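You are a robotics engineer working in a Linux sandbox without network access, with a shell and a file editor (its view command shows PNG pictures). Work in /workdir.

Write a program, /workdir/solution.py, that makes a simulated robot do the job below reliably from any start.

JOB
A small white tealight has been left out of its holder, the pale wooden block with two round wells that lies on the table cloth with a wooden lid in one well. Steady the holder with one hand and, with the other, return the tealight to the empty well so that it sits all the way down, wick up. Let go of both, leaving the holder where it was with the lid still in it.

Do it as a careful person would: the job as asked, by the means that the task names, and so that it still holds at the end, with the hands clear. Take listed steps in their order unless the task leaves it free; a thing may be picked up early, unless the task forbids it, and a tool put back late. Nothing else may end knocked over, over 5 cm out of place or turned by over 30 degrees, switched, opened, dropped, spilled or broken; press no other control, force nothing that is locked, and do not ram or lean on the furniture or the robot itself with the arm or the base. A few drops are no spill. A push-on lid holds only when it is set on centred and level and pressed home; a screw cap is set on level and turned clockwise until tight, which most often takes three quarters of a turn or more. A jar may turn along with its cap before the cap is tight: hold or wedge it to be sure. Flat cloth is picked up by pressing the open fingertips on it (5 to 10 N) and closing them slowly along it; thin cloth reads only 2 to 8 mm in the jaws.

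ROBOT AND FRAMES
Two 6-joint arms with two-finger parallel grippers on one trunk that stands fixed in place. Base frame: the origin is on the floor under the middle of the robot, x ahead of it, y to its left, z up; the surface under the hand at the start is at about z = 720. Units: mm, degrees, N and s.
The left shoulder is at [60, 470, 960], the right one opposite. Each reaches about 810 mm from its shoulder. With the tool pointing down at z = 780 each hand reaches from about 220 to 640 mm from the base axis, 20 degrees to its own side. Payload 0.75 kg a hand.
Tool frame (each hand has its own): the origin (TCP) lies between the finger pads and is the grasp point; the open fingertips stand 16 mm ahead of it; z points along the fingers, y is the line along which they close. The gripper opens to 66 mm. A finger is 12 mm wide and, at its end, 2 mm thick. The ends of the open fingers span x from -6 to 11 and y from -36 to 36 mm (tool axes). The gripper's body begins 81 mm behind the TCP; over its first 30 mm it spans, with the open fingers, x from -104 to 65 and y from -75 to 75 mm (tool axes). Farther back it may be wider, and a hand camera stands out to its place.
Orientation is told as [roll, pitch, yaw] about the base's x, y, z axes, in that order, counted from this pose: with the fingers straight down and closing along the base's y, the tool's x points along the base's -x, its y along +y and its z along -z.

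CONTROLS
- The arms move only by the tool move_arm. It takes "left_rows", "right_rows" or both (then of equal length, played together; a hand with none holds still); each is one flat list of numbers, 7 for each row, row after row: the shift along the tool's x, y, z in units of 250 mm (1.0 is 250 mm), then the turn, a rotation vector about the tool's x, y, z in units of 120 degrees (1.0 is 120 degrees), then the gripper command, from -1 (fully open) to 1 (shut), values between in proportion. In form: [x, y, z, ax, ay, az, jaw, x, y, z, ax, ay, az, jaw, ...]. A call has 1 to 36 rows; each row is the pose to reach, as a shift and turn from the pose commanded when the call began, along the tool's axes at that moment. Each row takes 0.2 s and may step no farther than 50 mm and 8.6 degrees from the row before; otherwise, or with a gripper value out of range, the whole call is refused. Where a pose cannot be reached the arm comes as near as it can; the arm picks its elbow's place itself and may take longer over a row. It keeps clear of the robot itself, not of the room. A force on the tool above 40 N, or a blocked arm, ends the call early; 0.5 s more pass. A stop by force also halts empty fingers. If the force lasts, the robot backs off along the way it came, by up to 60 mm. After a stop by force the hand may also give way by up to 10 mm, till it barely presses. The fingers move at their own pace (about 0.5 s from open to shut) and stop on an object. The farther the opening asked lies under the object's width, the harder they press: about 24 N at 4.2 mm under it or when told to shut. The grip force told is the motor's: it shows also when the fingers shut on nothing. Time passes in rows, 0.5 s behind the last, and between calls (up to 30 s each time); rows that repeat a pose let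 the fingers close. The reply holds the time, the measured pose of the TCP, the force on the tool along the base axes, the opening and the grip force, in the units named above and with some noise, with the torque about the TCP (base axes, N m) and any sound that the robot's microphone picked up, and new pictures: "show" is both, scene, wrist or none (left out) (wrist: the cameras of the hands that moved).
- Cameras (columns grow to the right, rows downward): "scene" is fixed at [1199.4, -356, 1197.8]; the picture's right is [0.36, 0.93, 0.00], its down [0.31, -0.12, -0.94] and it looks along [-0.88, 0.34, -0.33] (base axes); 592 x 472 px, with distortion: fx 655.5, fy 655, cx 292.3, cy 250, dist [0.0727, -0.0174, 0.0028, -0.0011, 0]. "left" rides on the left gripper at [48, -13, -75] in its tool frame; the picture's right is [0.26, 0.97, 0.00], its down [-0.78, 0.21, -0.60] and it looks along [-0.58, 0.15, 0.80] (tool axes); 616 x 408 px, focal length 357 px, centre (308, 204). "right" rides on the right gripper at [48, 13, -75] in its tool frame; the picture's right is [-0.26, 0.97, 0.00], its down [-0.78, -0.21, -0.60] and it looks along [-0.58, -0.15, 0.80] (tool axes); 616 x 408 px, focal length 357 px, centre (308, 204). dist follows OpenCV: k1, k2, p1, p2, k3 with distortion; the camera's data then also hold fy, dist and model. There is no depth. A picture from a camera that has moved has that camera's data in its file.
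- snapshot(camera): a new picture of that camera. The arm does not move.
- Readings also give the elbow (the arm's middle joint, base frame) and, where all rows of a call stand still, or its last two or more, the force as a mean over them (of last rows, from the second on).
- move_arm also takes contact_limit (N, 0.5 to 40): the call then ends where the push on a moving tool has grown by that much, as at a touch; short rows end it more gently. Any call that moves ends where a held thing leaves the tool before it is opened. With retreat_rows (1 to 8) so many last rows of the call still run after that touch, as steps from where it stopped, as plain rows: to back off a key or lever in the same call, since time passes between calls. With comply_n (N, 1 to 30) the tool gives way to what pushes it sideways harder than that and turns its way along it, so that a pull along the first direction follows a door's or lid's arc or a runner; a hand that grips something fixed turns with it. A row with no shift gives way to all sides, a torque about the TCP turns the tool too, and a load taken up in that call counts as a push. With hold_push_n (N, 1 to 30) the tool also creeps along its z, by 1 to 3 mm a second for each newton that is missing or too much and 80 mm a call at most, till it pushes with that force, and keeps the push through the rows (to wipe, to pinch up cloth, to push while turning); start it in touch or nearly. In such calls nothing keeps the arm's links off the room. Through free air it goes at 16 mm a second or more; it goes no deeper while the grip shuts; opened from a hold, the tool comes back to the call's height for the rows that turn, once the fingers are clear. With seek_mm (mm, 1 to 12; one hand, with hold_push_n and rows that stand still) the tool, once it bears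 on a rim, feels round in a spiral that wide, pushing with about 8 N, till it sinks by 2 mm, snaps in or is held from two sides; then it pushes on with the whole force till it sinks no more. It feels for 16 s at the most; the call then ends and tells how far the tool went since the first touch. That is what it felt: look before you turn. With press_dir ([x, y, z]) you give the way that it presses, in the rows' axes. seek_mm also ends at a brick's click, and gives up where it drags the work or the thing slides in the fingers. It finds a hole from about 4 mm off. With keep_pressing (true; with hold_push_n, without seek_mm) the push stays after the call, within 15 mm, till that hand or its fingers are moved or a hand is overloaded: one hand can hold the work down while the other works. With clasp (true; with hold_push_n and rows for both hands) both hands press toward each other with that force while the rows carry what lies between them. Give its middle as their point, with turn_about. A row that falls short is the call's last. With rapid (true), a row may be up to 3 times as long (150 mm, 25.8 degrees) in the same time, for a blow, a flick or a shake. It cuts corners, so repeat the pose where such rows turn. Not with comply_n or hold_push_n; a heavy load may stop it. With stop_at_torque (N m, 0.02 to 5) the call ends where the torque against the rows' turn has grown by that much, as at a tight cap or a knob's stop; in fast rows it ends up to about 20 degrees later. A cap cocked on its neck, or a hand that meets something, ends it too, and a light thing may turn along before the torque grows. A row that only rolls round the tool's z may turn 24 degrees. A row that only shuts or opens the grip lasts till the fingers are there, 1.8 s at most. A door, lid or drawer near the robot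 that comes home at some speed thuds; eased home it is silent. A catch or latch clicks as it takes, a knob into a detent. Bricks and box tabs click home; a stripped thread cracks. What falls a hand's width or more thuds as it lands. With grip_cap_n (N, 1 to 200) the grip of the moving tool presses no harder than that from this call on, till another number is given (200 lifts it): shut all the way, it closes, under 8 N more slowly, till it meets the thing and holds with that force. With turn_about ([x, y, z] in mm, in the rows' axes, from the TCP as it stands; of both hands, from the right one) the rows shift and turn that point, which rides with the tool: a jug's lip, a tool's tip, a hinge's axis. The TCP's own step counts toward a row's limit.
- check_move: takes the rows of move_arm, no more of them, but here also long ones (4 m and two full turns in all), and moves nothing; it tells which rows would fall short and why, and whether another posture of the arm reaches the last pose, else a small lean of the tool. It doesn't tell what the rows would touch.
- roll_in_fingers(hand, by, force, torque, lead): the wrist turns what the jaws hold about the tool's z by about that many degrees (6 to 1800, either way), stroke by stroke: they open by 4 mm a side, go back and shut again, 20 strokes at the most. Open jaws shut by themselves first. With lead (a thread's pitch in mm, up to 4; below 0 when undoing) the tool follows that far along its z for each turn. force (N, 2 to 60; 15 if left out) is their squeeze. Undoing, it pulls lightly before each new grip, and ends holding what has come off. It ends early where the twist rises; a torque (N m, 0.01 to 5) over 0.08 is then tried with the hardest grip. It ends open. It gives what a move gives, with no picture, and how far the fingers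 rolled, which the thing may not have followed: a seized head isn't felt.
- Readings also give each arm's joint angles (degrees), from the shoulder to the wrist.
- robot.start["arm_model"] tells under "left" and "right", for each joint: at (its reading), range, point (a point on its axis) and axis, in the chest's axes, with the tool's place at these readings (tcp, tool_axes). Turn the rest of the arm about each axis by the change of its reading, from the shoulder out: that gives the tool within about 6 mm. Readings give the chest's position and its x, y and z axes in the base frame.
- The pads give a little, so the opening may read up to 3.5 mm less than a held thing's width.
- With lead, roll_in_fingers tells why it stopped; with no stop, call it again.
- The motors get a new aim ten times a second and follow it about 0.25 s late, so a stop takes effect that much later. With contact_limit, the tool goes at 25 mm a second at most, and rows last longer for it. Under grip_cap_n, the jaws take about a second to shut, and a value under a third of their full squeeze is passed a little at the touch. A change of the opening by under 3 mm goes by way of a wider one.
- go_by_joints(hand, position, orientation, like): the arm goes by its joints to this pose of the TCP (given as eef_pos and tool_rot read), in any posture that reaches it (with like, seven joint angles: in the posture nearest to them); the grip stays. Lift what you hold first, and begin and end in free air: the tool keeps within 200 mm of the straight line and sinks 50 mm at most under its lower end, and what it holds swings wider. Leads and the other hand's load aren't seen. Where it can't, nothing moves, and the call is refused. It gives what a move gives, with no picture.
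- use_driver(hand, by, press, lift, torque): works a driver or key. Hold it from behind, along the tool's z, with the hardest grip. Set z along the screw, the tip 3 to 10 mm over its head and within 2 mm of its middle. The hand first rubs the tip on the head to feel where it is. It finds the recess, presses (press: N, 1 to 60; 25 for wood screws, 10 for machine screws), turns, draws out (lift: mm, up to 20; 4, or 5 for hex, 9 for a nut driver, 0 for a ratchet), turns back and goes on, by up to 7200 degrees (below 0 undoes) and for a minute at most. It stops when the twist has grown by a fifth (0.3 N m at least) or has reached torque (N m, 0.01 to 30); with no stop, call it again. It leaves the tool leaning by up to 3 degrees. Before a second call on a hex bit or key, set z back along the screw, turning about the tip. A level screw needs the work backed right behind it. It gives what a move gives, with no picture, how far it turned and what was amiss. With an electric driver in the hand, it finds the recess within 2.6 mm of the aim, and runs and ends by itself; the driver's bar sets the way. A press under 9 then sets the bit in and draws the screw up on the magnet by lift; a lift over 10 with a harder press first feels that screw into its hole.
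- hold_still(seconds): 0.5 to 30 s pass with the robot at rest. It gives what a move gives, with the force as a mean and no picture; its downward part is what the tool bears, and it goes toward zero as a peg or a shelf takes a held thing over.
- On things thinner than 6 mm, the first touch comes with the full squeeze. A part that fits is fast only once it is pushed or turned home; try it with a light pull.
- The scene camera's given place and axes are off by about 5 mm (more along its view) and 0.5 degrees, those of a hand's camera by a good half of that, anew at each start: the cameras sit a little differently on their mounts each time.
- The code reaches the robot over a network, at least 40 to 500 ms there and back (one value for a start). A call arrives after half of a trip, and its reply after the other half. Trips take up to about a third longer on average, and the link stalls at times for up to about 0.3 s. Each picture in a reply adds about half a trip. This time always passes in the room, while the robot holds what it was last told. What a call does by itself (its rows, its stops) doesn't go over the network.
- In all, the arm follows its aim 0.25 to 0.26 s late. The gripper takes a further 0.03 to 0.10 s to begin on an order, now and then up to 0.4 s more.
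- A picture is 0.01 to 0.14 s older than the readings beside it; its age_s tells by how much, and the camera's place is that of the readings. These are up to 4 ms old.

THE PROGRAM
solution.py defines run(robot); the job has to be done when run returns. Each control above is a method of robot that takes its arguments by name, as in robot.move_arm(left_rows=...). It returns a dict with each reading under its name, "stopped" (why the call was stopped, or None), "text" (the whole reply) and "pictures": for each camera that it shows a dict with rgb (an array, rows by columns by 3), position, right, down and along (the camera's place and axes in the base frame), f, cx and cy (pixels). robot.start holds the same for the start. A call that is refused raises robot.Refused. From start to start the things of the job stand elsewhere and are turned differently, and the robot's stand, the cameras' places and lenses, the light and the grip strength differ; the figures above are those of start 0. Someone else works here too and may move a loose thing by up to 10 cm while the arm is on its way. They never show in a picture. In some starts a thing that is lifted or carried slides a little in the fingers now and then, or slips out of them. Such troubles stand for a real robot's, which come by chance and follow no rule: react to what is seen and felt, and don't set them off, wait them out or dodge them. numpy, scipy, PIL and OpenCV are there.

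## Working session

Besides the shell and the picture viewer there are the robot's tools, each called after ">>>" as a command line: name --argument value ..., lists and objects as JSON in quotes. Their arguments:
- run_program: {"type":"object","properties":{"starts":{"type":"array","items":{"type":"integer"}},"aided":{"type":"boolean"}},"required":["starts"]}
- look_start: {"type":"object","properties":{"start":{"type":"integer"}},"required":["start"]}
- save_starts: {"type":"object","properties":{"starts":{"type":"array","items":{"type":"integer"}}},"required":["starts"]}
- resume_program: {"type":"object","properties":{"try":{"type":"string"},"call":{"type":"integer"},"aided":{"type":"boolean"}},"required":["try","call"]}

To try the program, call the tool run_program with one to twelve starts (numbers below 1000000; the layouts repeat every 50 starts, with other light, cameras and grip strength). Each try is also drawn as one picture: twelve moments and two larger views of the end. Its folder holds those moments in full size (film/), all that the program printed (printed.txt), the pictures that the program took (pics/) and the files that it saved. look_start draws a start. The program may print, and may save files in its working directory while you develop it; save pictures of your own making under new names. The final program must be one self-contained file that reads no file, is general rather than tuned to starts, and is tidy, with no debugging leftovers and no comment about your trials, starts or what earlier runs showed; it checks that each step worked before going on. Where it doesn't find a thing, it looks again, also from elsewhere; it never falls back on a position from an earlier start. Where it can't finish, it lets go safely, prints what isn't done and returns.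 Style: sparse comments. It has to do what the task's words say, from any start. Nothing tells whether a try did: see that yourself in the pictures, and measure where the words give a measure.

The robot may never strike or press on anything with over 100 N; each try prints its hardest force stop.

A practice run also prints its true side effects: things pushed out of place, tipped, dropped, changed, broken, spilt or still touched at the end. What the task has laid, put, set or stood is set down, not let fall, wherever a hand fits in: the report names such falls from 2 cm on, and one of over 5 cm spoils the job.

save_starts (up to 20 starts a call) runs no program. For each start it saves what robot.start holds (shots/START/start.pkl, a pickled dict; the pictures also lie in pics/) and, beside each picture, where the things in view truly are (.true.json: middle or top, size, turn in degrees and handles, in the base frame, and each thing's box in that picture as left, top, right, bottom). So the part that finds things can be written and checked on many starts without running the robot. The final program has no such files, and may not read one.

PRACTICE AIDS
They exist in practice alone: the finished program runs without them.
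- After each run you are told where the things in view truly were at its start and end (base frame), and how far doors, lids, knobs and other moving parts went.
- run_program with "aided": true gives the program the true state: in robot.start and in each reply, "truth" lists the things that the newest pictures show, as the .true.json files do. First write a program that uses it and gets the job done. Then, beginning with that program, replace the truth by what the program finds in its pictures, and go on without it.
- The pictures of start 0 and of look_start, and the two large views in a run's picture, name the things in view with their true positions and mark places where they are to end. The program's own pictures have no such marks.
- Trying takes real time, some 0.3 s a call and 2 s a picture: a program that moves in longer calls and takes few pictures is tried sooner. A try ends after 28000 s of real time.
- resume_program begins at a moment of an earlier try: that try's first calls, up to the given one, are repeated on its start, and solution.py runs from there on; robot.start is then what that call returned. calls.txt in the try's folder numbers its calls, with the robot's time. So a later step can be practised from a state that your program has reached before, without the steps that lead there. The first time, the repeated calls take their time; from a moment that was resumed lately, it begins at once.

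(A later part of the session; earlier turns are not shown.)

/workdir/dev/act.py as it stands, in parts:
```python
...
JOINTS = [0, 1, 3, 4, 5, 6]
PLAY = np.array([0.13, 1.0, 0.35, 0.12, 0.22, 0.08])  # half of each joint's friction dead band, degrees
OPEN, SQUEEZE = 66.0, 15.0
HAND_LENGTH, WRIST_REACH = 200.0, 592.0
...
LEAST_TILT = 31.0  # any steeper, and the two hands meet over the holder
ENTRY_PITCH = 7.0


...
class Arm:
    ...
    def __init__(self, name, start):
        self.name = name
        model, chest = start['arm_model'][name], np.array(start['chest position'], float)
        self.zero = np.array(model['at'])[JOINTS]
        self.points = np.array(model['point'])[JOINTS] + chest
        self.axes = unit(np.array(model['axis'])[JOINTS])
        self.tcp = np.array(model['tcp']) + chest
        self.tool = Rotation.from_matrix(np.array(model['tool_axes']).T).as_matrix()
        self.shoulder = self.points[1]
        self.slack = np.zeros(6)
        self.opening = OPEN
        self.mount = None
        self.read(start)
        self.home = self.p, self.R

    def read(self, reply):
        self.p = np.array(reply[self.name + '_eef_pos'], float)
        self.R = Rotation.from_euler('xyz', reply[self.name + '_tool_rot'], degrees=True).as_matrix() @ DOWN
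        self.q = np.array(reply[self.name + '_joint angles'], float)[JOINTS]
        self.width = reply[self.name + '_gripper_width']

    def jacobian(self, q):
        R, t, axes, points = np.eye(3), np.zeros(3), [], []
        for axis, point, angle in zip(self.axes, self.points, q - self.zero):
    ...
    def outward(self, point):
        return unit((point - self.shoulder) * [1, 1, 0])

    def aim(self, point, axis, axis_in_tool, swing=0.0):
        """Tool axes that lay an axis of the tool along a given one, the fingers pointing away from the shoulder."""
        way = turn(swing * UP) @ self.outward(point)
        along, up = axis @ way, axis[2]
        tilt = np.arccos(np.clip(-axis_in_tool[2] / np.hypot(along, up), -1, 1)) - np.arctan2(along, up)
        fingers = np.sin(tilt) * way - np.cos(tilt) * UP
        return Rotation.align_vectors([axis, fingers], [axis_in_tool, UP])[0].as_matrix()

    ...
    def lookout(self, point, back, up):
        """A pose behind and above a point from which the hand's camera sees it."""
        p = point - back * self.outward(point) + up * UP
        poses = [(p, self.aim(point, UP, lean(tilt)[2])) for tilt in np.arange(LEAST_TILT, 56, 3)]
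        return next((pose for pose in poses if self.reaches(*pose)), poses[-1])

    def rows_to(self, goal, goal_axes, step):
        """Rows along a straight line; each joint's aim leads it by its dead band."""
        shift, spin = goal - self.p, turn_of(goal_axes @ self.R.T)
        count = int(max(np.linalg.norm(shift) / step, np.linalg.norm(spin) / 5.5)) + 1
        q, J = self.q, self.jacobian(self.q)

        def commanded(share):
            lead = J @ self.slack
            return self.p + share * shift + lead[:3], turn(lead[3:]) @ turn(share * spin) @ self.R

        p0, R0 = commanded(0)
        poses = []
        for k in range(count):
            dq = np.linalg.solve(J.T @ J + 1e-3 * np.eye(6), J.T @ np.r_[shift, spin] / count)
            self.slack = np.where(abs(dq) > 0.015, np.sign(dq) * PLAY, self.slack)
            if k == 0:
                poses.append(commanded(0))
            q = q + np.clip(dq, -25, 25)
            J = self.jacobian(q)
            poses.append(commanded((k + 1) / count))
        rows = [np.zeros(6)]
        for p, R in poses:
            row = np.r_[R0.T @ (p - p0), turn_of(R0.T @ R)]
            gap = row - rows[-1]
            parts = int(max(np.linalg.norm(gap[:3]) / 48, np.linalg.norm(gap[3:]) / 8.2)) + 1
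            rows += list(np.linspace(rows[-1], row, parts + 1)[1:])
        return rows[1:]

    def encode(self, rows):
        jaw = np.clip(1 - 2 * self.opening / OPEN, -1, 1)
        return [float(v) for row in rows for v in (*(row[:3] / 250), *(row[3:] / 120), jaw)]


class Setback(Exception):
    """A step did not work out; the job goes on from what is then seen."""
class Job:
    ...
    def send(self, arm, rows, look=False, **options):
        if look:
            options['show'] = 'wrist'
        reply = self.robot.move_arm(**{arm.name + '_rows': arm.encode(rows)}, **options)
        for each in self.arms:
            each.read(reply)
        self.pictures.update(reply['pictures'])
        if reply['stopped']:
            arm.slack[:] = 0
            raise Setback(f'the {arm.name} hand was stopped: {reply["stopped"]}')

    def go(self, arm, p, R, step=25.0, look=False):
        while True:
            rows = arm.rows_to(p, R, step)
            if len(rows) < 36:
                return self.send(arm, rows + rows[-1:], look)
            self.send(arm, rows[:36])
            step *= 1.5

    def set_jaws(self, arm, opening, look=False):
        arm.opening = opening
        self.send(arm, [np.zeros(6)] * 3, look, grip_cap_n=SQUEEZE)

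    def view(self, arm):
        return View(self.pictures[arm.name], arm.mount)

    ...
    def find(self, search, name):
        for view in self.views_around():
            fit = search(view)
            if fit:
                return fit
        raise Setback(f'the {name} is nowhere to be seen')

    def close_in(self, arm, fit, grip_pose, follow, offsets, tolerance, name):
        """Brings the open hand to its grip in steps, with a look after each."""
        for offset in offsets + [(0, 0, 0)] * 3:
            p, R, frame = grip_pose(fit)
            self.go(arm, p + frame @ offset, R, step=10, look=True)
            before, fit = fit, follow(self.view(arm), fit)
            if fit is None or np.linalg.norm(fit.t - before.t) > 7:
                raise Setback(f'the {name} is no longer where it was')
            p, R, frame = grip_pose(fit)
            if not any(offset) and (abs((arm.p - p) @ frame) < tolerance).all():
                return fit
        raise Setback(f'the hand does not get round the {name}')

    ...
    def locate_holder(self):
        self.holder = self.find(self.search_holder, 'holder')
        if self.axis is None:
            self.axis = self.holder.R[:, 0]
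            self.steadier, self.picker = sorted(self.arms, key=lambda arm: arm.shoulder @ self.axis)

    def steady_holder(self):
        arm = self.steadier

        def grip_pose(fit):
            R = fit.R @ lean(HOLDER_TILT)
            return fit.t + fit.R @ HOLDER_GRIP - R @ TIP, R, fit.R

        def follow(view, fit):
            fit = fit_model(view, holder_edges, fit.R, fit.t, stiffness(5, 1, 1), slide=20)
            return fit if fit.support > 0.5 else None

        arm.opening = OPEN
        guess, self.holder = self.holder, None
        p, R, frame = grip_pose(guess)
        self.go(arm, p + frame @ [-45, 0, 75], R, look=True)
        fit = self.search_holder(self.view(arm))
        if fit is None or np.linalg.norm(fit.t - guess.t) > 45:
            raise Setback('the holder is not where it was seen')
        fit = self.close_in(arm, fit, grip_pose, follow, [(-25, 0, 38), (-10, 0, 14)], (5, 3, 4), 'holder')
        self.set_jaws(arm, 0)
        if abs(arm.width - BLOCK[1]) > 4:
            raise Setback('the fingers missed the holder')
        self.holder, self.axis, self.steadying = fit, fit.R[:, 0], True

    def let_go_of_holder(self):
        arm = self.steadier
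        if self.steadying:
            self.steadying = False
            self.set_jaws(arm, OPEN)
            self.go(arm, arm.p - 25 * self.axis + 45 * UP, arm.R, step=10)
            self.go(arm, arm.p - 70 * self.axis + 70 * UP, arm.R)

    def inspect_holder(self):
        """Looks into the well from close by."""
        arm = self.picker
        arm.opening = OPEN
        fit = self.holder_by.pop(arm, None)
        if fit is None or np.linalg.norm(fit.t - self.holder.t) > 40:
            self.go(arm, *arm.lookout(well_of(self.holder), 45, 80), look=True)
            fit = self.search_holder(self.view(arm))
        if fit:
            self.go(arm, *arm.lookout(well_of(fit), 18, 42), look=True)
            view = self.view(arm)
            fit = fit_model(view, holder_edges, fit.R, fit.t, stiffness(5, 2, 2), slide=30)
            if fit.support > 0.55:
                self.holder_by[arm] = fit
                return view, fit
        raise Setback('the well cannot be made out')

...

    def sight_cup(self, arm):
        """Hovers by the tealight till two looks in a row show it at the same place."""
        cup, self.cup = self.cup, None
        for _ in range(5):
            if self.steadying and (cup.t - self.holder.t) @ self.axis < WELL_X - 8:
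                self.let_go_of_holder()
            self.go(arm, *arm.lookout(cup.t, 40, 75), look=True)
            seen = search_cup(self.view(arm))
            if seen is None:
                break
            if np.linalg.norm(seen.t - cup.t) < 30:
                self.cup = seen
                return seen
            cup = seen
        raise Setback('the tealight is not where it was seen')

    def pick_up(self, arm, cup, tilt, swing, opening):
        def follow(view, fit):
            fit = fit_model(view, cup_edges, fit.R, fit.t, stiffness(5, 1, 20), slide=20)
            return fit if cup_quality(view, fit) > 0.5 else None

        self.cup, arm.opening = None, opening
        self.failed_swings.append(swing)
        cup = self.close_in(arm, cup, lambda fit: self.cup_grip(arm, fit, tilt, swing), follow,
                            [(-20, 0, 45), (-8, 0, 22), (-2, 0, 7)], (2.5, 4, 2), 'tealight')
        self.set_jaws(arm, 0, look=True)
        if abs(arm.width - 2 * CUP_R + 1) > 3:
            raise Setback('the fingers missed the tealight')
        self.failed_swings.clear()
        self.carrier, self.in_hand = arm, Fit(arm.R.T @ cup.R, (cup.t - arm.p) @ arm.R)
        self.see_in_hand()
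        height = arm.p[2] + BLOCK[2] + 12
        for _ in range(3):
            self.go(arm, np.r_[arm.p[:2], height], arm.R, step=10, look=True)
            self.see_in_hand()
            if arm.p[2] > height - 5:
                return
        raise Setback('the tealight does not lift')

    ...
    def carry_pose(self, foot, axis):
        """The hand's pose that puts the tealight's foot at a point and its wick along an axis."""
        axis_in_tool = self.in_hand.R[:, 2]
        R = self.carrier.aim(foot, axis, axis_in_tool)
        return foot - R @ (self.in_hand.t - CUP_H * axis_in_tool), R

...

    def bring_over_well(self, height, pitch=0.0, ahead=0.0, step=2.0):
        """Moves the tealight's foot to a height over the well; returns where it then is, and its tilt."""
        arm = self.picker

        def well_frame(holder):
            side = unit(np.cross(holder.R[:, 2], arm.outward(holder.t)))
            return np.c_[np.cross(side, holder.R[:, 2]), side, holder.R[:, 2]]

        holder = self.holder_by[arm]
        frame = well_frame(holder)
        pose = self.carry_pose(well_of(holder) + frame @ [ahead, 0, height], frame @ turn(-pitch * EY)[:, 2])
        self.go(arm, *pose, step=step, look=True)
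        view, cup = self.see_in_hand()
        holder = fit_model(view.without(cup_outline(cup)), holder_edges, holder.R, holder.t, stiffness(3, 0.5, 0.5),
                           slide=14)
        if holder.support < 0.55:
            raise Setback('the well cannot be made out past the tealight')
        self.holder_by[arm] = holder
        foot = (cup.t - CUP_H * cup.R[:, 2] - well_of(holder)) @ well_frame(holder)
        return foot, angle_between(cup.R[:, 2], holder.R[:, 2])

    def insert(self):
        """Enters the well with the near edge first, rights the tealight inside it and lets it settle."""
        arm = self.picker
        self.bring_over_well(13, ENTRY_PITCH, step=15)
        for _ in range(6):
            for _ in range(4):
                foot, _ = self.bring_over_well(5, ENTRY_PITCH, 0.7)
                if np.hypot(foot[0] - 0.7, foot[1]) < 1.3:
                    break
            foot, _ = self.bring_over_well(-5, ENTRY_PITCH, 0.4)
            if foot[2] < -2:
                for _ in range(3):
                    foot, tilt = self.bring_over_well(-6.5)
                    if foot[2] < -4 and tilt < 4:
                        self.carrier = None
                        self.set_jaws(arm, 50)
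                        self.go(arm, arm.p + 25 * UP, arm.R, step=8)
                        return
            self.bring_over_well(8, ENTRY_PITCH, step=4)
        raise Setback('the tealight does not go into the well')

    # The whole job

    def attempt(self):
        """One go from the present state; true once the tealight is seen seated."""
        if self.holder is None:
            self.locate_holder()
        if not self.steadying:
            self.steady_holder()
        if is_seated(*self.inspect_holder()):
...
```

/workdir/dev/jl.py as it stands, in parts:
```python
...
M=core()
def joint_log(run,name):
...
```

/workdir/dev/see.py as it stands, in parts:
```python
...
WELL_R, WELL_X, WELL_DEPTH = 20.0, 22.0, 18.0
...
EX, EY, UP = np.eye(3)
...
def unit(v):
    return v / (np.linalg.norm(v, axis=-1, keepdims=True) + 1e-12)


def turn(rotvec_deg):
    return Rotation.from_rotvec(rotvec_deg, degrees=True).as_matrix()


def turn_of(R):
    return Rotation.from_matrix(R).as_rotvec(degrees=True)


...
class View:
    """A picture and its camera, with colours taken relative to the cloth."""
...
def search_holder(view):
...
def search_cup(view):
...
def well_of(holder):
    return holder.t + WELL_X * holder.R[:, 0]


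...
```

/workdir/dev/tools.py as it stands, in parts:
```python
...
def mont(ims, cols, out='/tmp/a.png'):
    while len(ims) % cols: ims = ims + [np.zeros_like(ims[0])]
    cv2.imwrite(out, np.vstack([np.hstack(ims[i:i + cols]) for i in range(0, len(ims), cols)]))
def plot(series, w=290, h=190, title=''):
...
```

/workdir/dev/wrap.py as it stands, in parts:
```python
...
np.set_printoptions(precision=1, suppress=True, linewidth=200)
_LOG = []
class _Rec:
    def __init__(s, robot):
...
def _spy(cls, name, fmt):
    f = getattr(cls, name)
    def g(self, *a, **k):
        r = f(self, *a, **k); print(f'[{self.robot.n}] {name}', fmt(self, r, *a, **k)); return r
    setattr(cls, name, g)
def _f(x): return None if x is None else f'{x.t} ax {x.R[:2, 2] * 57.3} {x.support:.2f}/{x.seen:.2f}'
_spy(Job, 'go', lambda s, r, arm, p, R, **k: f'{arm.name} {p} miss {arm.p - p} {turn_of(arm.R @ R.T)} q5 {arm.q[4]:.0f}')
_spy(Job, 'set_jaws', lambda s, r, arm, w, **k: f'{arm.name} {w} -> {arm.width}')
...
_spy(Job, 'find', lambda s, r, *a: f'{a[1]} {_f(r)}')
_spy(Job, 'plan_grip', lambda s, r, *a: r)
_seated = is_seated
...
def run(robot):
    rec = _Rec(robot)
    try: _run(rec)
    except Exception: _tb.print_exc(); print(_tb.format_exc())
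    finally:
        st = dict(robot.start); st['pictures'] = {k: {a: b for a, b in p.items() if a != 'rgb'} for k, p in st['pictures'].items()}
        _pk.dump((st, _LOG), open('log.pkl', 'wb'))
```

```bash
cd /workdir; python3 - <<'E'
import sys; sys.path.insert(0,'dev')
from jl import *
np.set_printoptions(formatter={'float':lambda x:f'{x:6.2f}'})
ims=[]
for run in ['008_start0','008_start1','008_start9']:
  for name in ['left']:
    L=[o for o in joint_log('runs/'+run,name) if o['moved']]
    for j in (0,1,2,4):
        S=[]
        for sg,c in ((1,(0,0,255)),(-1,(255,0,0))):
            s=[o for o in L if sg*o['dq'][j]>0.15 and abs(o['q'][4])>8]
            if s: S.append((np.log10([abs(o['dq'][j]) for o in s]),np.array([o['e'][j] for o in s]),c,0))
        ims.append(plot(S,360,230,f'{run} j{j} e vs log dq'))
mont(ims,4)
for run in ['008_start0','008_start1','008_start2','008_start9']:
    print(run)
    for o in joint_log('runs/'+run,'right'):
        if o['n']<9 or (o['moved'] and run=='008_start0' and o['n']<30): print(f"{o['n']:3d}",int(o['moved']),'dq',o['dq'],'e',o['e'],o['p'])
E
```

```text
008_start0
  2 1 dq [-15.50  19.80  31.40  84.40 -41.50 -174.30] e [ -0.17   0.90  -0.45   0.38   0.14  -0.82] [406.10 -135.80 819.10]
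  3 1 dq [  1.40   8.00  -6.80   7.40  -1.60   2.10] e [  0.04   0.71  -0.31   0.45  -0.08  -0.26] [433.20 -112.60 789.50]
  4 1 dq [  1.90   4.20  -2.80   3.30  -0.50  -1.40] e [  0.08   0.61  -0.36   0.27  -0.29  -0.58] [432.40 -96.20 768.70]
  5 1 dq [  1.10   2.70  -2.30   1.70  -0.60  -1.30] e [  0.05   0.72  -0.47   0.07  -0.19  -0.42] [433.70 -86.30 755.00]
  6 1 dq [  0.10   0.10  -0.20  -0.10  -0.20  -0.20] e [ -0.04   0.67  -0.27   0.10  -0.02  -0.25] [434.40 -85.50 755.00]
  7 0 dq [  0.00   0.10  -0.20   0.00   0.00   0.00] e [ -0.06   0.57  -0.07   0.17   0.03  -0.34] [435.00 -85.00 754.80]
  8 0 dq [  0.00   0.00   0.00   0.00   0.00   0.00] e [ -0.04   0.51  -0.03   0.07  -0.06  -0.23] [435.20 -84.90 754.80]
 10 1 dq [  0.00   0.10  -0.10  -0.10   0.00   0.00] e [ -0.06   0.51   0.01   0.26   0.01  -0.24] [435.00 -84.90 754.50]
 11 1 dq [ -3.20  -8.40   6.10  -5.00   1.80   3.50] e [  0.03  -1.53   0.48   0.06   0.08   0.24] [432.40 -112.30 798.20]
 12 1 dq [ -8.30 -14.50   9.70 -10.20   5.60   5.70] e [ -0.43  -1.21   0.24  -0.66   0.26   0.47] [422.80 -178.60 868.60]
 14 1 dq [ 22.60 -11.40 -35.20 -81.70  36.90 165.90] e [  0.08   0.64  -0.56   0.01   0.51   0.32] [375.30 -187.50 1022.40]
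 25 1 dq [-17.40  20.20  29.00  87.40 -41.10 -167.40] e [ -0.20   0.74  -0.29   0.40   0.25  -0.62] [433.50 -135.80 828.30]
 26 1 dq [  3.20   6.90  -4.70   3.90  -1.70  -3.60] e [ -0.03   0.57  -0.07   0.49  -0.05  -0.57] [434.60 -109.10 793.00]
 27 1 dq [  1.80   4.40  -2.40   3.40  -0.90  -2.40] e [ -0.05   0.68  -0.42   0.16   0.02  -0.21] [433.30 -95.40 768.20]
 28 1 dq [  0.90   3.00  -2.90   1.00  -0.30  -0.10] e [  0.02   0.64  -0.32   0.39  -0.16  -0.48] [435.70 -85.10 754.30]
 29 1 dq [  0.00   0.10  -0.10   0.00   0.00   0.00] e [ -0.03   0.62  -0.22   0.33  -0.05  -0.52] [436.20 -84.60 754.40]
008_start1
  2 1 dq [-16.80  22.30  27.00  78.60 -37.40 -166.40] e [ -0.25   0.77  -0.65  -0.25   0.34  -0.13] [442.30 -177.40 823.00]
  3 1 dq [  3.00   5.20  -0.40   5.50   0.10  -8.40] e [ -0.03   0.67  -0.24   0.43   0.30  -0.82] [425.70 -155.60 791.80]
  4 1 dq [  1.80   4.10  -1.90   4.30  -1.10  -3.30] e [  0.10   0.90  -0.29   0.90  -0.07  -0.98] [426.30 -141.40 769.70]
  5 1 dq [  1.60   3.10  -1.80   3.40  -0.90  -2.30] e [  0.03   0.73  -0.39   0.12   0.01  -0.24] [426.80 -129.20 753.70]
  6 1 dq [  0.00   0.10  -0.10   0.10   0.00  -0.10] e [  0.01   0.55  -0.19  -0.08  -0.00  -0.10] [427.70 -128.60 753.30]
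  7 0 dq [  0.00   0.00  -0.20   0.00   0.00   0.00] e [ -0.01   0.49  -0.07  -0.06   0.02  -0.11] [428.10 -128.30 753.20]
  8 0 dq [  0.00   0.10   0.00   0.10   0.00   0.00] e [  0.00   0.47   0.02   0.01   0.01  -0.21] [428.50 -128.20 753.30]
008_start2
  2 1 dq [-15.20  18.40  27.20  84.80 -38.40 -173.00] e [ -0.31   0.82  -0.58  -0.33   0.36   0.05] [417.90 -124.10 817.90]
  3 1 dq [ -0.40   6.60  -5.10   6.40   1.60  -2.10] e [ -0.13   0.68  -0.10   0.27   0.24  -0.20] [439.50 -111.10 797.60]
  4 1 dq [  2.10   4.10  -2.50   3.30  -1.20  -1.90] e [  0.10   0.80  -0.16   0.62  -0.27  -0.79] [437.90 -95.20 775.20]
  5 1 dq [  0.90   3.10  -2.40   2.10  -0.20  -1.90] e [  0.14   0.64  -0.12   0.43  -0.42  -0.31] [439.90 -85.50 759.40]
  6 1 dq [  0.20   0.10  -0.20   0.40  -0.50   0.00] e [ -0.07   0.56   0.07   0.05   0.04  -0.29] [441.00 -84.10 759.00]
  7 0 dq [  0.00   0.10   0.00   0.00   0.00   0.00] e [ -0.11   0.57   0.04  -0.11   0.13  -0.19] [441.10 -83.90 759.00]
  8 0 dq [  0.10   0.00  -0.10   0.00   0.00   0.00] e [ -0.12   0.56   0.05  -0.11   0.14  -0.20] [441.10 -83.80 759.00]
008_start9
  2 1 dq [-17.10  12.10  33.40  85.10 -36.40 -176.80] e [ -0.38   0.67  -0.36  -0.66   0.22   0.10] [411.90 -126.50 815.80]
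  3 1 dq [ -0.10   6.30  -5.50   6.00   0.70   1.80] e [ -0.25   0.60  -0.05   0.43  -0.07  -0.10] [437.00 -112.70 796.90]
  4 1 dq [  2.00   4.20  -3.00   3.70  -1.30  -1.80] e [ -0.05   0.68   0.01   0.56  -0.16  -0.73] [439.30 -95.70 775.60]
  5 1 dq [  0.90   3.10  -2.10   2.30  -0.20  -2.10] e [  0.12   0.61  -0.04   0.29  -0.13  -0.27] [440.60 -86.90 760.60]
  6 1 dq [  0.00   0.20  -0.20   0.10   0.00  -0.10] e [  0.05   0.37   0.28   0.20  -0.14  -0.23] [441.30 -85.80 760.00]
  7 0 dq [  0.10   0.00  -0.10   0.20   0.00   0.00] e [  0.03   0.33   0.30  -0.04  -0.13  -0.04] [441.60 -85.50 760.00]
  8 0 dq [  0.00   0.00   0.00   0.00   0.00   0.00] e [  0.01   0.31   0.34  -0.03  -0.13  -0.13] [441.60 -85.30 760.00]
```

View /tmp/a.png

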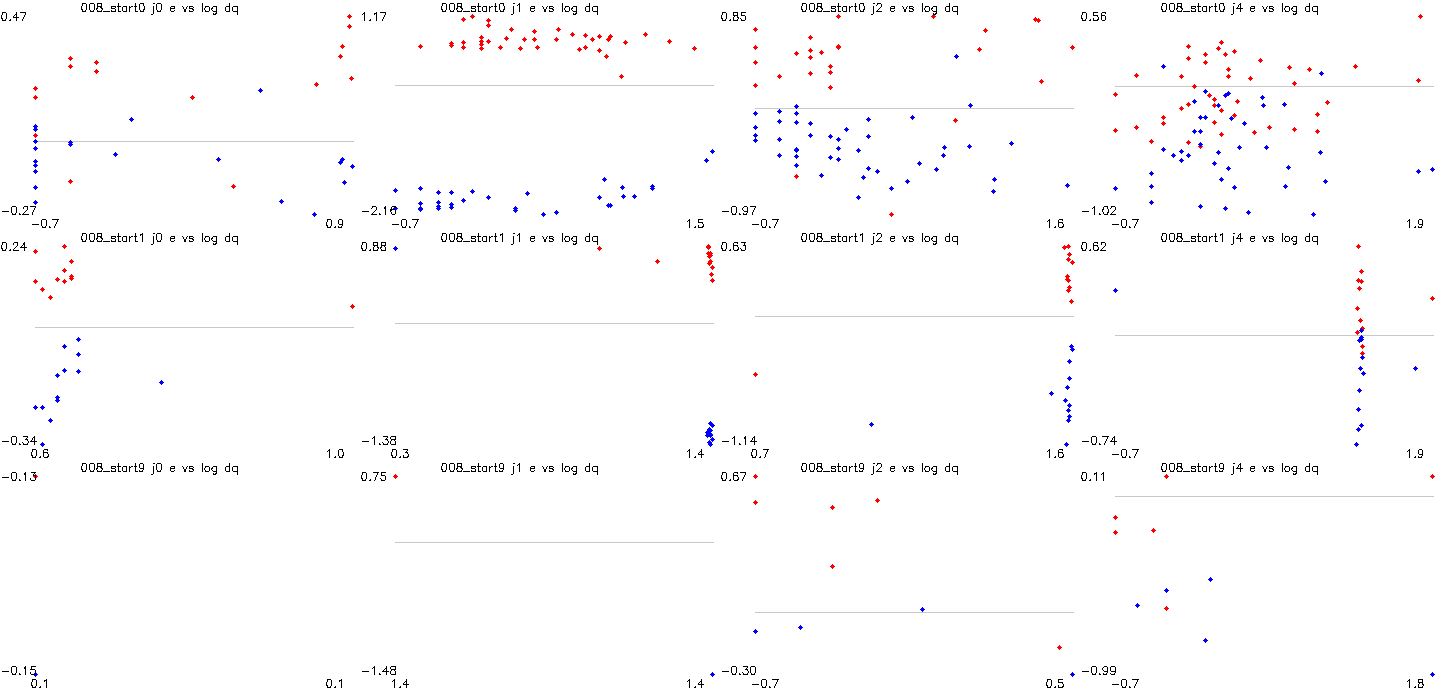

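```bash
cd /workdir; cat > dev/x1.py <<'E'


def _exp(robot):
    job = Job(robot); A = job.arms[0]
    job.go(A, *A.lookout(np.array([430, -40, 753.]), 0, 150))
    d = -UP * 0.9 + 0.25 * np.cross(UP, A.outward(A.p))
    for size, n, count in ((3, 2, 3), (0.5, 1, 16), (0, 1, 8), (0.5, 4, 16), (0, 4, 6), (2, 1, 12), (2, 4, 12)):
        for i in range(count):
            row = np.r_[A.R.T @ d * size, 0, 0, 0]
            job.send(A, list(np.linspace(0 * row, row, n + 1)[1:]))
    for i in range(5):
        robot.hold_still(seconds=2)
_run = _exp
E
cat dev/see.py dev/act.py dev/wrap.py dev/x1.py > solution.py
```

```text
(no output)
```

>>> run_program --starts '[2]'

```text
start 2: the program ran to its end; ended at 113 s after 79 calls; force stops 0; side effects: none; picture: runs/009_start2/film.png
truly, at the start (base frame, mm): wooden holder block middle [420.0, -50.0, 736.0], turned -90.0 degrees; tealight middle [508.0, 2.0, 728.0], turned -152.0 degrees; block top [420.0, -29.0, 735.0], turned -90.0 degrees; round wooden lid middle [420.0, -72.0, 740.0], turned -90.0 degrees; beeswax block middle [650.0, -230.0, 732.0], turned -78.0 degrees; felt waxing block middle [600.0, 180.0, 735.0], turned -98.0 degrees; foil wrapping sheet middle [410.0, -450.0, 721.0], its own corners [[338.0, -355.0, 721.0], [324.0, -534.0, 720.0], [484.0, -545.0, 720.0], [495.0, -367.0, 721.0]], 100% lying open; sanding block middle [670.0, -100.0, 735.0], turned -15.0 degrees
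truly, at the end (base frame, mm): wooden holder block middle [420.0, -50.0, 736.0], turned -90.0 degrees; tealight middle [508.0, 2.0, 728.0], turned -152.0 degrees; block top [420.0, -29.0, 735.0], turned -90.0 degrees; round wooden lid middle [420.0, -72.0, 740.0], turned -90.0 degrees; sanding block middle [670.0, -100.0, 735.0], turned -15.0 degrees; felt waxing block middle [600.0, 180.0, 735.0], turned -98.0 degrees; beeswax block middle [650.0, -230.0, 732.0], turned -78.0 degrees; foil wrapping sheet middle [410.0, -450.0, 721.0], its own corners [[338.0, -355.0, 721.0], [324.0, -534.0, 720.0], [484.0, -545.0, 720.0], [495.0, -367.0, 721.0]], 100% lying open
[1] go left [430. -40. 903.] miss [-2.1  0.7 -4.8] [0.5 0.6 0.2] q5 44
```

```bash
cd /workdir; python3 - <<'E'
import sys; sys.path.insert(0,'dev')
from jl import *
np.set_printoptions(formatter={'float':lambda x:f'{x:5.2f}'})
L=joint_log('runs/009_start2','left')
u=M.unit((L[0]['p']-[60,470,0])*[1,1,0]); F=np.c_[u,np.cross(M.UP,u),M.UP]
for o in L[:50]+L[-8:]: print(o['n'],'d',o['d'][:3]@F,o['d'][3:]@F,'e',o['e'])
i=4
for size,n,count in ((0.5, 1, 16), (0, 1, 8), (0.5, 4, 16), (0, 4, 6), (2, 1, 12), (2, 4, 12)):
    D=np.array([np.r_[o['d'][:3]@F,o['d'][3:]@F] for o in L[i:i+count]]); i+=count
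    print(size,n,'mean',D.mean(0),'sd',D.std(0),'sd of diff',np.diff(D,axis=0).std(0))
E
```

```text
1 d [ 3.00  2.40 -3.36] [ 0.10 -0.27 -0.06] e [-0.24  0.73 -0.58  0.10 -0.42 -0.38]
2 d [ 2.10  1.72 -2.76] [ 0.10 -0.27 -0.06] e [-0.16  0.50 -0.27  0.04 -0.49 -0.28]
3 d [ 0.62  1.09 -5.56] [ 0.10  0.13 -0.06] e [-0.10  0.57  0.01 -0.01 -0.45 -0.19]
4 d [-0.26  1.49 -6.56] [ 0.10  0.33 -0.06] e [-0.14  0.56  0.16  0.03 -0.39 -0.25]
5 d [-0.57  0.85 -6.81] [ 0.10  0.43 -0.06] e [-0.07  0.56  0.17 -0.03 -0.30 -0.15]
6 d [-0.49  0.91 -6.96] [ 0.10  0.43 -0.06] e [-0.08  0.59  0.15 -0.02 -0.30 -0.16]
7 d [-0.13  1.03 -5.81] [ 0.10  0.33 -0.06] e [-0.09  0.54  0.05 -0.01 -0.25 -0.18]
8 d [-0.05  1.09 -6.06] [ 0.10  0.23 -0.06] e [-0.10  0.52  0.16 -0.01 -0.45 -0.19]
9 d [-0.25  1.12 -6.31] [ 0.10  0.33 -0.06] e [-0.10  0.55  0.13 -0.00 -0.34 -0.19]
10 d [-0.86  0.57 -6.56] [ 0.10  0.53 -0.06] e [-0.04  0.54  0.13 -0.05 -0.13 -0.11]
11 d [-0.74  0.36 -6.71] [ 0.10  0.43 -0.06] e [-0.02  0.52  0.22 -0.07 -0.31 -0.07]
12 d [-0.94  0.38 -6.96] [ 0.10  0.43 -0.06] e [-0.02  0.49  0.32 -0.06 -0.38 -0.08]
13 d [-1.01  0.43 -7.11] [ 0.10  0.43 -0.06] e [-0.03  0.49  0.35 -0.06 -0.41 -0.09]
14 d [-0.95  0.63 -7.06] [ 0.10  0.43 -0.06] e [-0.05  0.50  0.33 -0.04 -0.40 -0.12]
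15 d [-1.31  0.77 -7.21] [ 0.10  0.53 -0.06] e [-0.06  0.49  0.35 -0.03 -0.30 -0.14]
16 d [-0.96  0.88 -6.96] [ 0.10  0.43 -0.16] e [-0.10  0.50  0.31  0.07 -0.38 -0.33]
17 d [-0.88  0.95 -7.11] [ 0.10  0.43 -0.16] e [-0.10  0.53  0.29  0.08 -0.39 -0.34]
18 d [-0.80  1.02 -6.16] [ 0.10  0.33 -0.06] e [-0.09  0.43  0.32 -0.01 -0.42 -0.18]
19 d [-0.78  1.01 -6.41] [ 0.10  0.33 -0.06] e [-0.09  0.45  0.33 -0.01 -0.45 -0.18]
20 d [-0.70  1.07 -6.56] [ 0.10  0.33 -0.06] e [-0.10  0.48  0.30 -0.01 -0.45 -0.19]
21 d [-0.70  1.07 -6.36] [ 0.10  0.23 -0.06] e [-0.10  0.41  0.42 -0.00 -0.60 -0.19]
22 d [-0.62  1.01 -6.16] [ 0.10  0.23 -0.16] e [-0.11  0.42  0.38  0.08 -0.56 -0.35]
23 d [-0.60  0.87 -5.86] [ 0.10  0.23 -0.16] e [-0.09  0.40  0.35  0.07 -0.51 -0.33]
24 d [-0.55  0.59 -5.56] [ 0.10  0.23 -0.16] e [-0.06  0.39  0.31  0.05 -0.46 -0.28]
25 d [-0.55  0.59 -5.26] [ 0.10  0.23 -0.06] e [-0.04  0.37  0.29 -0.05 -0.42 -0.11]
26 d [-0.53  0.46 -5.06] [ 0.10  0.23 -0.06] e [-0.03  0.36  0.26 -0.06 -0.39 -0.09]
27 d [-0.45  0.40 -4.76] [ 0.10  0.13 -0.16] e [-0.04  0.30  0.34  0.03 -0.51 -0.25]
28 d [-0.43  0.26 -4.56] [ 0.10  0.13 -0.16] e [-0.03  0.29  0.32  0.02 -0.48 -0.23]
29 d [-0.19  0.21 -4.61] [ 0.10  0.13 -0.16] e [-0.02  0.35  0.22  0.01 -0.44 -0.22]
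30 d [-0.24  0.25 -4.86] [ 0.10  0.13 -0.16] e [-0.03  0.36  0.26  0.02 -0.49 -0.23]
31 d [-0.30  0.30 -5.01] [ 0.10  0.13 -0.16] e [-0.03  0.36  0.30  0.02 -0.52 -0.24]
32 d [-0.89  0.47 -5.26] [ 0.10  0.23 -0.06] e [-0.03  0.30  0.41 -0.06 -0.48 -0.09]
33 d [-0.86  0.46 -5.21] [ 0.10  0.23 -0.06] e [-0.03  0.30  0.40 -0.06 -0.47 -0.09]
34 d [-1.20  0.46 -5.66] [ 0.10  0.23 -0.06] e [-0.03  0.26  0.57 -0.05 -0.60 -0.10]
35 d [-1.54  0.46 -5.81] [ 0.10  0.33 -0.06] e [-0.03  0.25  0.58 -0.06 -0.50 -0.09]
36 d [-1.10  0.51 -5.56] [ 0.10  0.33 -0.06] e [-0.04  0.33  0.39 -0.05 -0.38 -0.10]
37 d [-0.77  0.76 -4.41] [ 0.10  0.23 -0.16] e [-0.08  0.27  0.30  0.06 -0.33 -0.31]
38 d [-0.77  0.89 -4.55] [ 0.10  0.13 -0.16] e [-0.10  0.23  0.44  0.07 -0.53 -0.33]
39 d [-1.01  0.69 -4.80] [ 0.10  0.13 -0.16] e [-0.07  0.20  0.55  0.06 -0.61 -0.31]
40 d [-1.06  0.74 -5.05] [ 0.10  0.13 -0.16] e [-0.08  0.21  0.59  0.06 -0.66 -0.31]
41 d [-1.12  0.78 -5.20] [ 0.10  0.13 -0.16] e [-0.08  0.20  0.62  0.07 -0.69 -0.32]
42 d [-0.96  0.79 -5.45] [ 0.10  0.13 -0.16] e [-0.09  0.26  0.57  0.07 -0.69 -0.32]
43 d [-1.02  0.83 -5.60] [ 0.10  0.13 -0.16] e [-0.09  0.26  0.60  0.07 -0.72 -0.33]
44 d [-1.86  0.82 -5.75] [ 0.10  0.43 -0.06] e [-0.07  0.24  0.55 -0.03 -0.36 -0.15]
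45 d [-1.78  0.77 -5.25] [ 0.10  0.33 -0.06] e [-0.06  0.17  0.62 -0.03 -0.46 -0.14]
46 d [-1.62  0.65 -4.75] [ 0.10  0.33 -0.06] e [-0.05  0.17  0.52 -0.04 -0.36 -0.12]
47 d [-1.26  0.63 -4.15] [ 0.10  0.23 -0.06] e [-0.05  0.15  0.47 -0.04 -0.39 -0.12]
48 d [-1.12  0.66 -3.75] [ 0.10  0.23 -0.16] e [-0.07  0.16  0.38  0.05 -0.30 -0.30]
49 d [-1.09  0.52 -3.75] [ 0.10  0.23 -0.16] e [-0.06  0.16  0.37  0.04 -0.30 -0.27]
50 d [-1.01  0.46 -3.35] [ 0.10  0.13 -0.16] e [-0.05  0.10  0.45  0.04 -0.41 -0.27]
72 d [-2.20  2.09 -8.33] [ 0.10  0.43 -0.06] e [-0.21  0.50  0.60  0.10 -0.67 -0.39]
73 d [-2.35  2.57 -8.53] [ 0.10  0.43 -0.06] e [-0.26  0.50  0.65  0.15 -0.71 -0.47]
74 d [-2.34  2.43 -8.73] [ 0.10  0.53 -0.06] e [-0.25  0.57  0.52  0.13 -0.55 -0.44]
75 d [-2.03  2.34 -7.53] [ 0.10  0.43 -0.06] e [-0.24  0.48  0.48  0.12 -0.53 -0.42]
76 d [-1.71  2.10 -6.83] [ 0.10  0.33 -0.06] e [-0.21  0.44  0.45  0.10 -0.56 -0.39]
77 d [-1.28  1.67 -6.03] [ 0.19  0.23 -0.11] e [-0.14  0.40  0.39 -0.04 -0.56 -0.30]
78 d [-1.30  1.81 -5.23] [ 0.19  0.23 -0.11] e [-0.16  0.33  0.37 -0.03 -0.47 -0.32]
79 d [-1.14  1.69 -4.73] [ 0.19  0.13 -0.11] e [-0.15  0.27  0.42 -0.03 -0.55 -0.31]
0.5 1 mean [-0.71  0.82 -6.67  0.10  0.40 -0.08] sd [ 0.33  0.25  0.41  0.00  0.08  0.03] sd of diff [ 0.24  0.17  0.43  0.00  0.09  0.04]
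0 1 mean [-0.55  0.66 -5.44  0.10  0.21 -0.13] sd [ 0.08  0.28  0.61  0.00  0.04  0.05] sd of diff [ 0.03  0.08  0.05  0.00  0.03  0.06]
0.5 4 mean [-0.93  0.59 -5.17  0.10  0.20 -0.13] sd [ 0.43  0.22  0.43  0.00  0.09  0.05] sd of diff [ 0.32  0.10  0.36  0.00  0.09  0.04]
0 4 mean [-1.31  0.61 -4.17  0.10  0.25 -0.11] sd [ 0.29  0.10  0.65  0.00  0.07  0.05] sd of diff [ 0.11  0.06  0.20  0.00  0.05  0.04]
2 1 mean [-2.22  1.54 -7.81  0.10  0.46 -0.08] sd [ 0.54  0.63  1.35  0.00  0.16  0.04] sd of diff [ 0.30  0.68  0.96  0.00  0.11  0.03]
2 4 mean [-2.28  1.78 -7.91  0.14  0.43 -0.05] sd [ 0.19  0.40  0.69  0.04  0.08  0.03] sd of diff [ 0.33  0.32  0.63  0.04  0.10  0.04]
```

```bash
cd /workdir; python3 - <<'E'
s=open('dev/act.py').read()
def rep(a,b,n=1):
    global s
    assert s.count(a)>=1,a
    s=s.replace(a,b)
rep("""PLAY = np.array([0.13, 1.0, 0.35, 0.12, 0.22, 0.08])  # half of each joint's friction dead band, degrees
""","""PLAY = np.array([0.13, 1.25, 0.35, 0.12, 0.22, 0.08])  # half of each joint's friction dead band, degrees
REST = np.array([0, 0.2, 0, 0, 0, 0])  # aims within the dead band, bearing down a little
""")
rep("""ENTRY_PITCH = 7.0
""","""# The tealight's foot on its way to the well (outward, sideways, up): slanted, so that no joint turns back.
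GLIDE = ((-8, 4, 16), (-5, 2.2, 10), (-2.6, 0.8, 5.5), (-1, 0, 2))
""")
rep("""        self.mount = None
        self.read(start)
""","""        self.mount = None
        self.q = self.zero
        self.read(start)
""")
rep("""    def read(self, reply):
""","""    def read(self, reply, moved=False):
""")
rep("""        self.q = np.array(reply[self.name + '_joint angles'], float)[JOINTS]
""","""        q = np.array(reply[self.name + '_joint angles'], float)[JOINTS]
        if not moved:
            self.slack = np.clip(self.slack - (q - self.q), -PLAY, PLAY)
        self.q = q
""")
rep("""            self.slack = np.where(abs(dq) > 0.015, np.sign(dq) * PLAY, self.slack)
""","""            travel = abs(dq) * count * np.maximum(np.linalg.norm(J[:3], axis=0), 1.2)
            play = PLAY * [1, min(np.linalg.norm(J[:3, 1]) / 11, 1.15), 1, 1, 1, 1]
            self.slack = np.where(travel > 0.35, np.sign(dq) * play, self.slack)
""")
rep("""    def encode(self, rows):
""","""    def rows_to_rest(self):
        \"\"\"Takes the lead off the joints, which would otherwise creep on.\"\"\"
        change = self.jacobian(self.q) @ (REST - self.slack)
        self.slack = REST.copy()
        return [np.r_[change[:3] @ self.R, change[3:] @ self.R]] * 3

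    def encode(self, rows):
""")
rep("each.read(reply)","each.read(reply, each is arm)")
rep("self.send(arm, [np.zeros(6)] * 3, look","self.send(arm, arm.rows_to_rest(), look")
rep("""    def close_in(self""","""    def sight(self, arm, point, search):
        for back, up in ((70, 75), (125, 115)):
            self.go(arm, *arm.lookout(point, back, up), look=True)
            fit = search(self.view(arm))
            if fit:
                return fit
        return None

    def close_in(self""")
rep("[-45, 0, 75]","[-80, 0, 70]")
rep("[(-25, 0, 38), (-10, 0, 14)]","[(-42, 0, 38), (-16, 0, 15)]")
rep("""            self.go(arm, *arm.lookout(well_of(self.holder), 45, 80), look=True)
            fit = self.search_holder(self.view(arm))
""","""            fit = self.sight(arm, well_of(self.holder), self.search_holder)
""")
rep("18, 42)","28, 42)")
rep("""        \"\"\"Hovers by the tealight till two looks in a row show it at the same place.\"\"\"
        cup, self.cup = self.cup, None
        for _ in range(5):
            if self.steadying and (cup.t - self.holder.t) @ self.axis < WELL_X - 8:
                self.let_go_of_holder()
            self.go(arm, *arm.lookout(cup.t, 40, 75), look=True)
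            seen = search_cup(self.view(arm))
            if seen is None:
                break
            if np.linalg.norm(seen.t - cup.t) < 30:
                self.cup = seen
                return seen
            cup = seen
""","""        cup, self.cup = self.cup, None
        for _ in range(4):
            self.make_way(cup, 20)
            guess, cup = cup, self.sight(arm, cup.t, search_cup)
            if cup is None:
                break
            if np.linalg.norm(cup.t - guess.t) < 40:
                self.make_way(cup, 8)
                return cup
""")
rep("""    def sight_cup(self""","""    def make_way(self, cup, margin):
        holder = self.holder_by[self.picker]
        if (cup.t - well_of(holder)) @ holder.R[:, 0] < -margin:
            self.let_go_of_holder()

    def sight_cup(self""")
rep("[(-20, 0, 45), (-8, 0, 22), (-2, 0, 7)]","[(-32, 0, 42), (-12, 0, 20), (-3, 0, 7)]")
rep("""        axis_in_tool = self.in_hand.R[:, 2]
        R = self.carrier.aim(foot, axis, axis_in_tool)
""","""        arm, axis_in_tool = self.carrier, self.in_hand.R[:, 2]
        R = arm.aim(foot, axis, axis_in_tool)
        if np.linalg.norm(turn_of(R @ arm.R.T)) < 1.3:
            R = arm.R
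""")
rep("""height, pitch=0.0, ahead=0.0, step=2.0):
        \"\"\"Moves the tealight's foot to a height over the well; returns where it then is, and its tilt.\"\"\"""",
"""offset, step=2.0):
        \"\"\"Moves the tealight's foot to an offset from the well's mouth; returns where it then is, and its tilt.\"\"\"""")
rep("""        frame = well_frame(holder)
        pose = self.carry_pose(well_of(holder) + frame @ [ahead, 0, height], frame @ turn(-pitch * EY)[:, 2])
        self.go(arm, *pose, step=step, look=True)
""","""        self.go(arm, *self.carry_pose(well_of(holder) + well_frame(holder) @ offset, holder.R[:, 2]), step, look=True)
""")
a=s.index("    def insert(self):"); b=s.index("    # The whole job")
s=s[:a]+'''    def enter_well(self):
        """One glide into the well; true if the tealight then hangs upright inside it."""
        for offset in GLIDE[1:]:
            foot, _ = self.bring_over_well(offset)
        for _ in range(3):
            if -2 < foot[0] < 0.5 and abs(foot[1]) < 0.7:
                break
            foot, _ = self.bring_over_well(GLIDE[-1])
        for depth in (2.5, 3, 6, 6.5):
            foot, tilt = self.bring_over_well((0, 0, -depth), 1.5) if depth != 3 or foot[2] > -1 else (foot, tilt)
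            if foot[2] < -4 and tilt < 4:
                return True
            if depth >= 3 and foot[2] > -1:
                break
        return False

    def insert(self):
        arm = self.picker
        for _ in range(6):
            for _ in range(3):
                if self.bring_over_well(GLIDE[0], 15)[0][2] > GLIDE[1][2] + 2:
                    break
            if self.enter_well():
                self.carrier = None
                self.set_jaws(arm, 50)
                self.go(arm, arm.p + 25 * UP, arm.R, step=8)
                return
            self.go(arm, arm.p + 14 * UP, arm.R, step=4)
        raise Setback('the tealight does not go into the well')

'''+s[b:]
rep("""        self.holder = self.find(self.search_holder, 'holder')
""","""        self.holder = self.find(self.search_holder, 'holder')
        self.cup = self.cup or search_cup(View(self.pictures['scene']))
""")
open('dev/act.py','w').write(s)

w=open('dev/wrap.py').read()
w=w.replace("_LOG = []\n","""_LOG = []; _TR = []; _print = print
def print(*a):
    line = ' '.join(str(x) for x in a); _TR.append(line)
    if not line.startswith(('[', '   ')) or 'STOP' in line: _print(line[:160])
""").replace("_pk.dump((st, _LOG), open('log.pkl', 'wb'))","_pk.dump((st, _LOG), open('log.pkl', 'wb')); open('trace.txt', 'w').write('\\n'.join(_TR) + '\\n')")
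w=w.replace("lambda s, r, arm, p, R, **k","lambda s, r, arm, p, R, *a, **k").replace("_spy(Job, 'plan_grip'","_spy(Job, 'enter_well', lambda s, r: r)\n_spy(Job, 'plan_grip'")
open('dev/wrap.py','w').write(w)
E
cat dev/see.py dev/act.py dev/wrap.py > solution.py; python3 -c "import solution"
```

```text
(no output)
```

>>> run_program --starts '[0,1,2,9,15]' --aided true

```text
start 0: the program ran to its end; ended at 80 s after 35 calls; force stops 0; side effects: none; picture: runs/010_start0/film.png
truly, at the start (base frame, mm): wooden holder block middle [420.0, -50.0, 736.0], turned -90.0 degrees; tealight middle [337.0, 59.0, 728.0], turned -14.0 degrees; block top [420.0, -29.0, 735.0], turned -90.0 degrees; round wooden lid middle [420.0, -72.0, 740.0], turned -90.0 degrees; beeswax block middle [650.0, -230.0, 732.0], turned -78.0 degrees; foil wrapping sheet middle [410.0, -450.0, 721.0], its own corners [[338.0, -355.0, 721.0], [324.0, -534.0, 720.0], [484.0, -545.0, 720.0], [495.0, -367.0, 721.0]], 100% lying open; felt waxing block middle [600.0, 180.0, 735.0], turned -98.0 degrees; sanding block middle [670.0, -100.0, 735.0], turned -15.0 degrees
truly, at the end (base frame, mm): wooden holder block middle [421.0, -50.0, 736.0], turned -90.0 degrees; tealight middle [422.0, -29.0, 743.0], turned -5.0 degrees; block top [421.0, -29.0, 735.0], turned -90.0 degrees; round wooden lid middle [421.0, -72.0, 740.0], turned -90.0 degrees; foil wrapping sheet middle [410.0, -450.0, 721.0], its own corners [[338.0, -355.0, 721.0], [324.0, -534.0, 720.0], [484.0, -545.0, 720.0], [495.0, -367.0, 721.0]], 100% lying open; beeswax block middle [650.0, -230.0, 732.0], turned -78.0 degrees; felt waxing block middle [600.0, 180.0, 735.0], turned -98.0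 degrees; sanding block middle [670.0, -100.0, 735.0], turned -15.0 degrees
The tealight sits in its well.

start 1: the program ran to its end; ended at 150 s after 56 calls; force stops 0; side effects: none; picture: runs/010_start1/film.png
truly, at the start (base frame, mm): wooden holder block middle [420.0, -100.0, 736.0], turned -90.0 degrees; tealight middle [373.0, 40.0, 728.0], turned -68.0 degrees; block top [420.0, -79.0, 735.0], turned -90.0 degrees; round wooden lid middle [420.0, -122.0, 740.0], turned -90.0 degrees; felt waxing block middle [600.0, 130.0, 735.0], turned -98.0 degrees; beeswax block middle [650.0, -280.0, 732.0], turned -78.0 degrees; sanding block middle [670.0, -150.0, 735.0], turned -15.0 degrees; foil wrapping sheet middle [410.0, -500.0, 721.0], its own corners [[338.0, -405.0, 721.0], [324.0, -584.0, 720.0], [484.0, -595.0, 720.0], [495.0, -417.0, 721.0]], 100% lying open
truly, at the end (base frame, mm): wooden holder block middle [422.0, -100.0, 736.0], turned -89.0 degrees; tealight middle [421.0, -79.0, 743.0], turned -28.0 degrees; block top [421.0, -79.0, 735.0], turned -89.0 degrees; round wooden lid middle [422.0, -122.0, 740.0], turned -89.0 degrees; felt waxing block middle [600.0, 130.0, 735.0], turned -98.0 degrees; beeswax block middle [650.0, -280.0, 732.0], turned -78.0 degrees; sanding block middle [670.0, -150.0, 735.0], turned -15.0 degrees; foil wrapping sheet middle [410.0, -500.0, 721.0], its own corners [[338.0, -405.0, 721.0], [324.0, -584.0, 720.0], [484.0, -595.0, 720.0], [495.0, -417.0, 721.0]], 100% lying open
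Looking again: the tealight is no longer where it was
The tealight sits in its well.

start 2: the program ran to its end; ended at 89 s after 40 calls; force stops 0; side effects: none; picture: runs/010_start2/film.png
truly, at the start (base frame, mm): wooden holder block middle [420.0, -50.0, 736.0], turned -90.0 degrees; tealight middle [508.0, 2.0, 728.0], turned -152.0 degrees; block top [420.0, -29.0, 735.0], turned -90.0 degrees; round wooden lid middle [420.0, -72.0, 740.0], turned -90.0 degrees; beeswax block middle [650.0, -230.0, 732.0], turned -78.0 degrees; felt waxing block middle [600.0, 180.0, 735.0], turned -98.0 degrees; foil wrapping sheet middle [410.0, -450.0, 721.0], its own corners [[338.0, -355.0, 721.0], [324.0, -534.0, 720.0], [484.0, -545.0, 720.0], [495.0, -367.0, 721.0]], 100% lying open; sanding block middle [670.0, -100.0, 735.0], turned -15.0 degrees
truly, at the end (base frame, mm): wooden holder block middle [422.0, -51.0, 736.0], turned -90.0 degrees; tealight middle [422.0, -29.0, 743.0], turned -154.0 degrees; block top [422.0, -30.0, 735.0], turned -90.0 degrees; round wooden lid middle [422.0, -73.0, 740.0], turned -90.0 degrees; beeswax block middle [650.0, -230.0, 732.0], turned -78.0 degrees; felt waxing block middle [600.0, 180.0, 735.0], turned -98.0 degrees; foil wrapping sheet middle [410.0, -450.0, 721.0], its own corners [[338.0, -355.0, 721.0], [324.0, -534.0, 720.0], [484.0, -545.0, 720.0], [495.0, -367.0, 721.0]], 100% lying open; sanding block middle [670.0, -100.0, 735.0], turned -15.0 degrees
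The tealight sits in its well.

start 9: the program ran to its end; ended at 75 s after 32 calls; force stops 0; side effects: none; picture: runs/010_start9/film.png
truly, at the start (base frame, mm): wooden holder block middle [420.0, -50.0, 736.0], turned -90.0 degrees; tealight middle [461.0, 29.0, 728.0], turned -179.0 degrees; block top [420.0, -29.0, 735.0], turned -90.0 degrees; round wooden lid middle [420.0, -72.0, 740.0], turned -90.0 degrees; beeswax block middle [650.0, -230.0, 732.0], turned -78.0 degrees; sanding block middle [670.0, -100.0, 735.0], turned -15.0 degrees; foil wrapping sheet middle [410.0, -450.0, 721.0], its own corners [[338.0, -355.0, 721.0], [324.0, -534.0, 720.0], [484.0, -545.0, 720.0], [495.0, -367.0, 721.0]], 100% lying open; felt waxing block middle [600.0, 180.0, 735.0], turned -98.0 degrees
truly, at the end (base frame, mm): wooden holder block middle [421.0, -50.0, 736.0], turned -89.0 degrees; tealight middle [420.0, -28.0, 743.0], turned 170.0 degrees; block top [420.0, -28.0, 735.0], turned -89.0 degrees; round wooden lid middle [420.0, -71.0, 740.0], turned -89.0 degrees; beeswax block middle [650.0, -230.0, 732.0], turned -78.0 degrees; sanding block middle [670.0, -100.0, 735.0], turned -15.0 degrees; foil wrapping sheet middle [410.0, -450.0, 721.0], its own corners [[338.0, -355.0, 721.0], [324.0, -534.0, 720.0], [484.0, -545.0, 720.0], [495.0, -367.0, 721.0]], 100% lying open; felt waxing block middle [600.0, 180.0, 735.0], turned -98.0 degrees
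The tealight sits in its well.

start 15: the program ran to its end; ended at 133 s after 60 calls; force stops 1, the hardest at 40 N; side effects: none; picture: runs/010_start15/film.png
truly, at the start (base frame, mm): wooden holder block middle [470.0, -50.0, 736.0], turned -90.0 degrees; tealight middle [494.0, 85.0, 728.0], turned -35.0 degrees; block top [470.0, -29.0, 735.0], turned -90.0 degrees; round wooden lid middle [470.0, -72.0, 740.0], turned -90.0 degrees; felt waxing block middle [650.0, 180.0, 735.0], turned -98.0 degrees
truly, at the end (base frame, mm): wooden holder block middle [472.0, -50.0, 736.0], turned -90.0 degrees; tealight middle [472.0, -29.0, 743.0], turned -35.0 degrees; block top [472.0, -29.0, 735.0], turned -90.0 degrees; round wooden lid middle [471.0, -72.0, 740.0], turned -90.0 degrees; felt waxing block middle [650.0, 180.0, 735.0], turned -98.0 degrees
   STOP 28 stopped in row 2 (left hand): the force on the tool passed its limit at 40 N (the readings are from after the stop); the commanded pose is now the me
Looking again: the left hand was stopped: stopped in row 2 (left hand): the force on the tool passed its limit at 40 N (the readings are from after the stop); t
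The tealight sits in its well.
```

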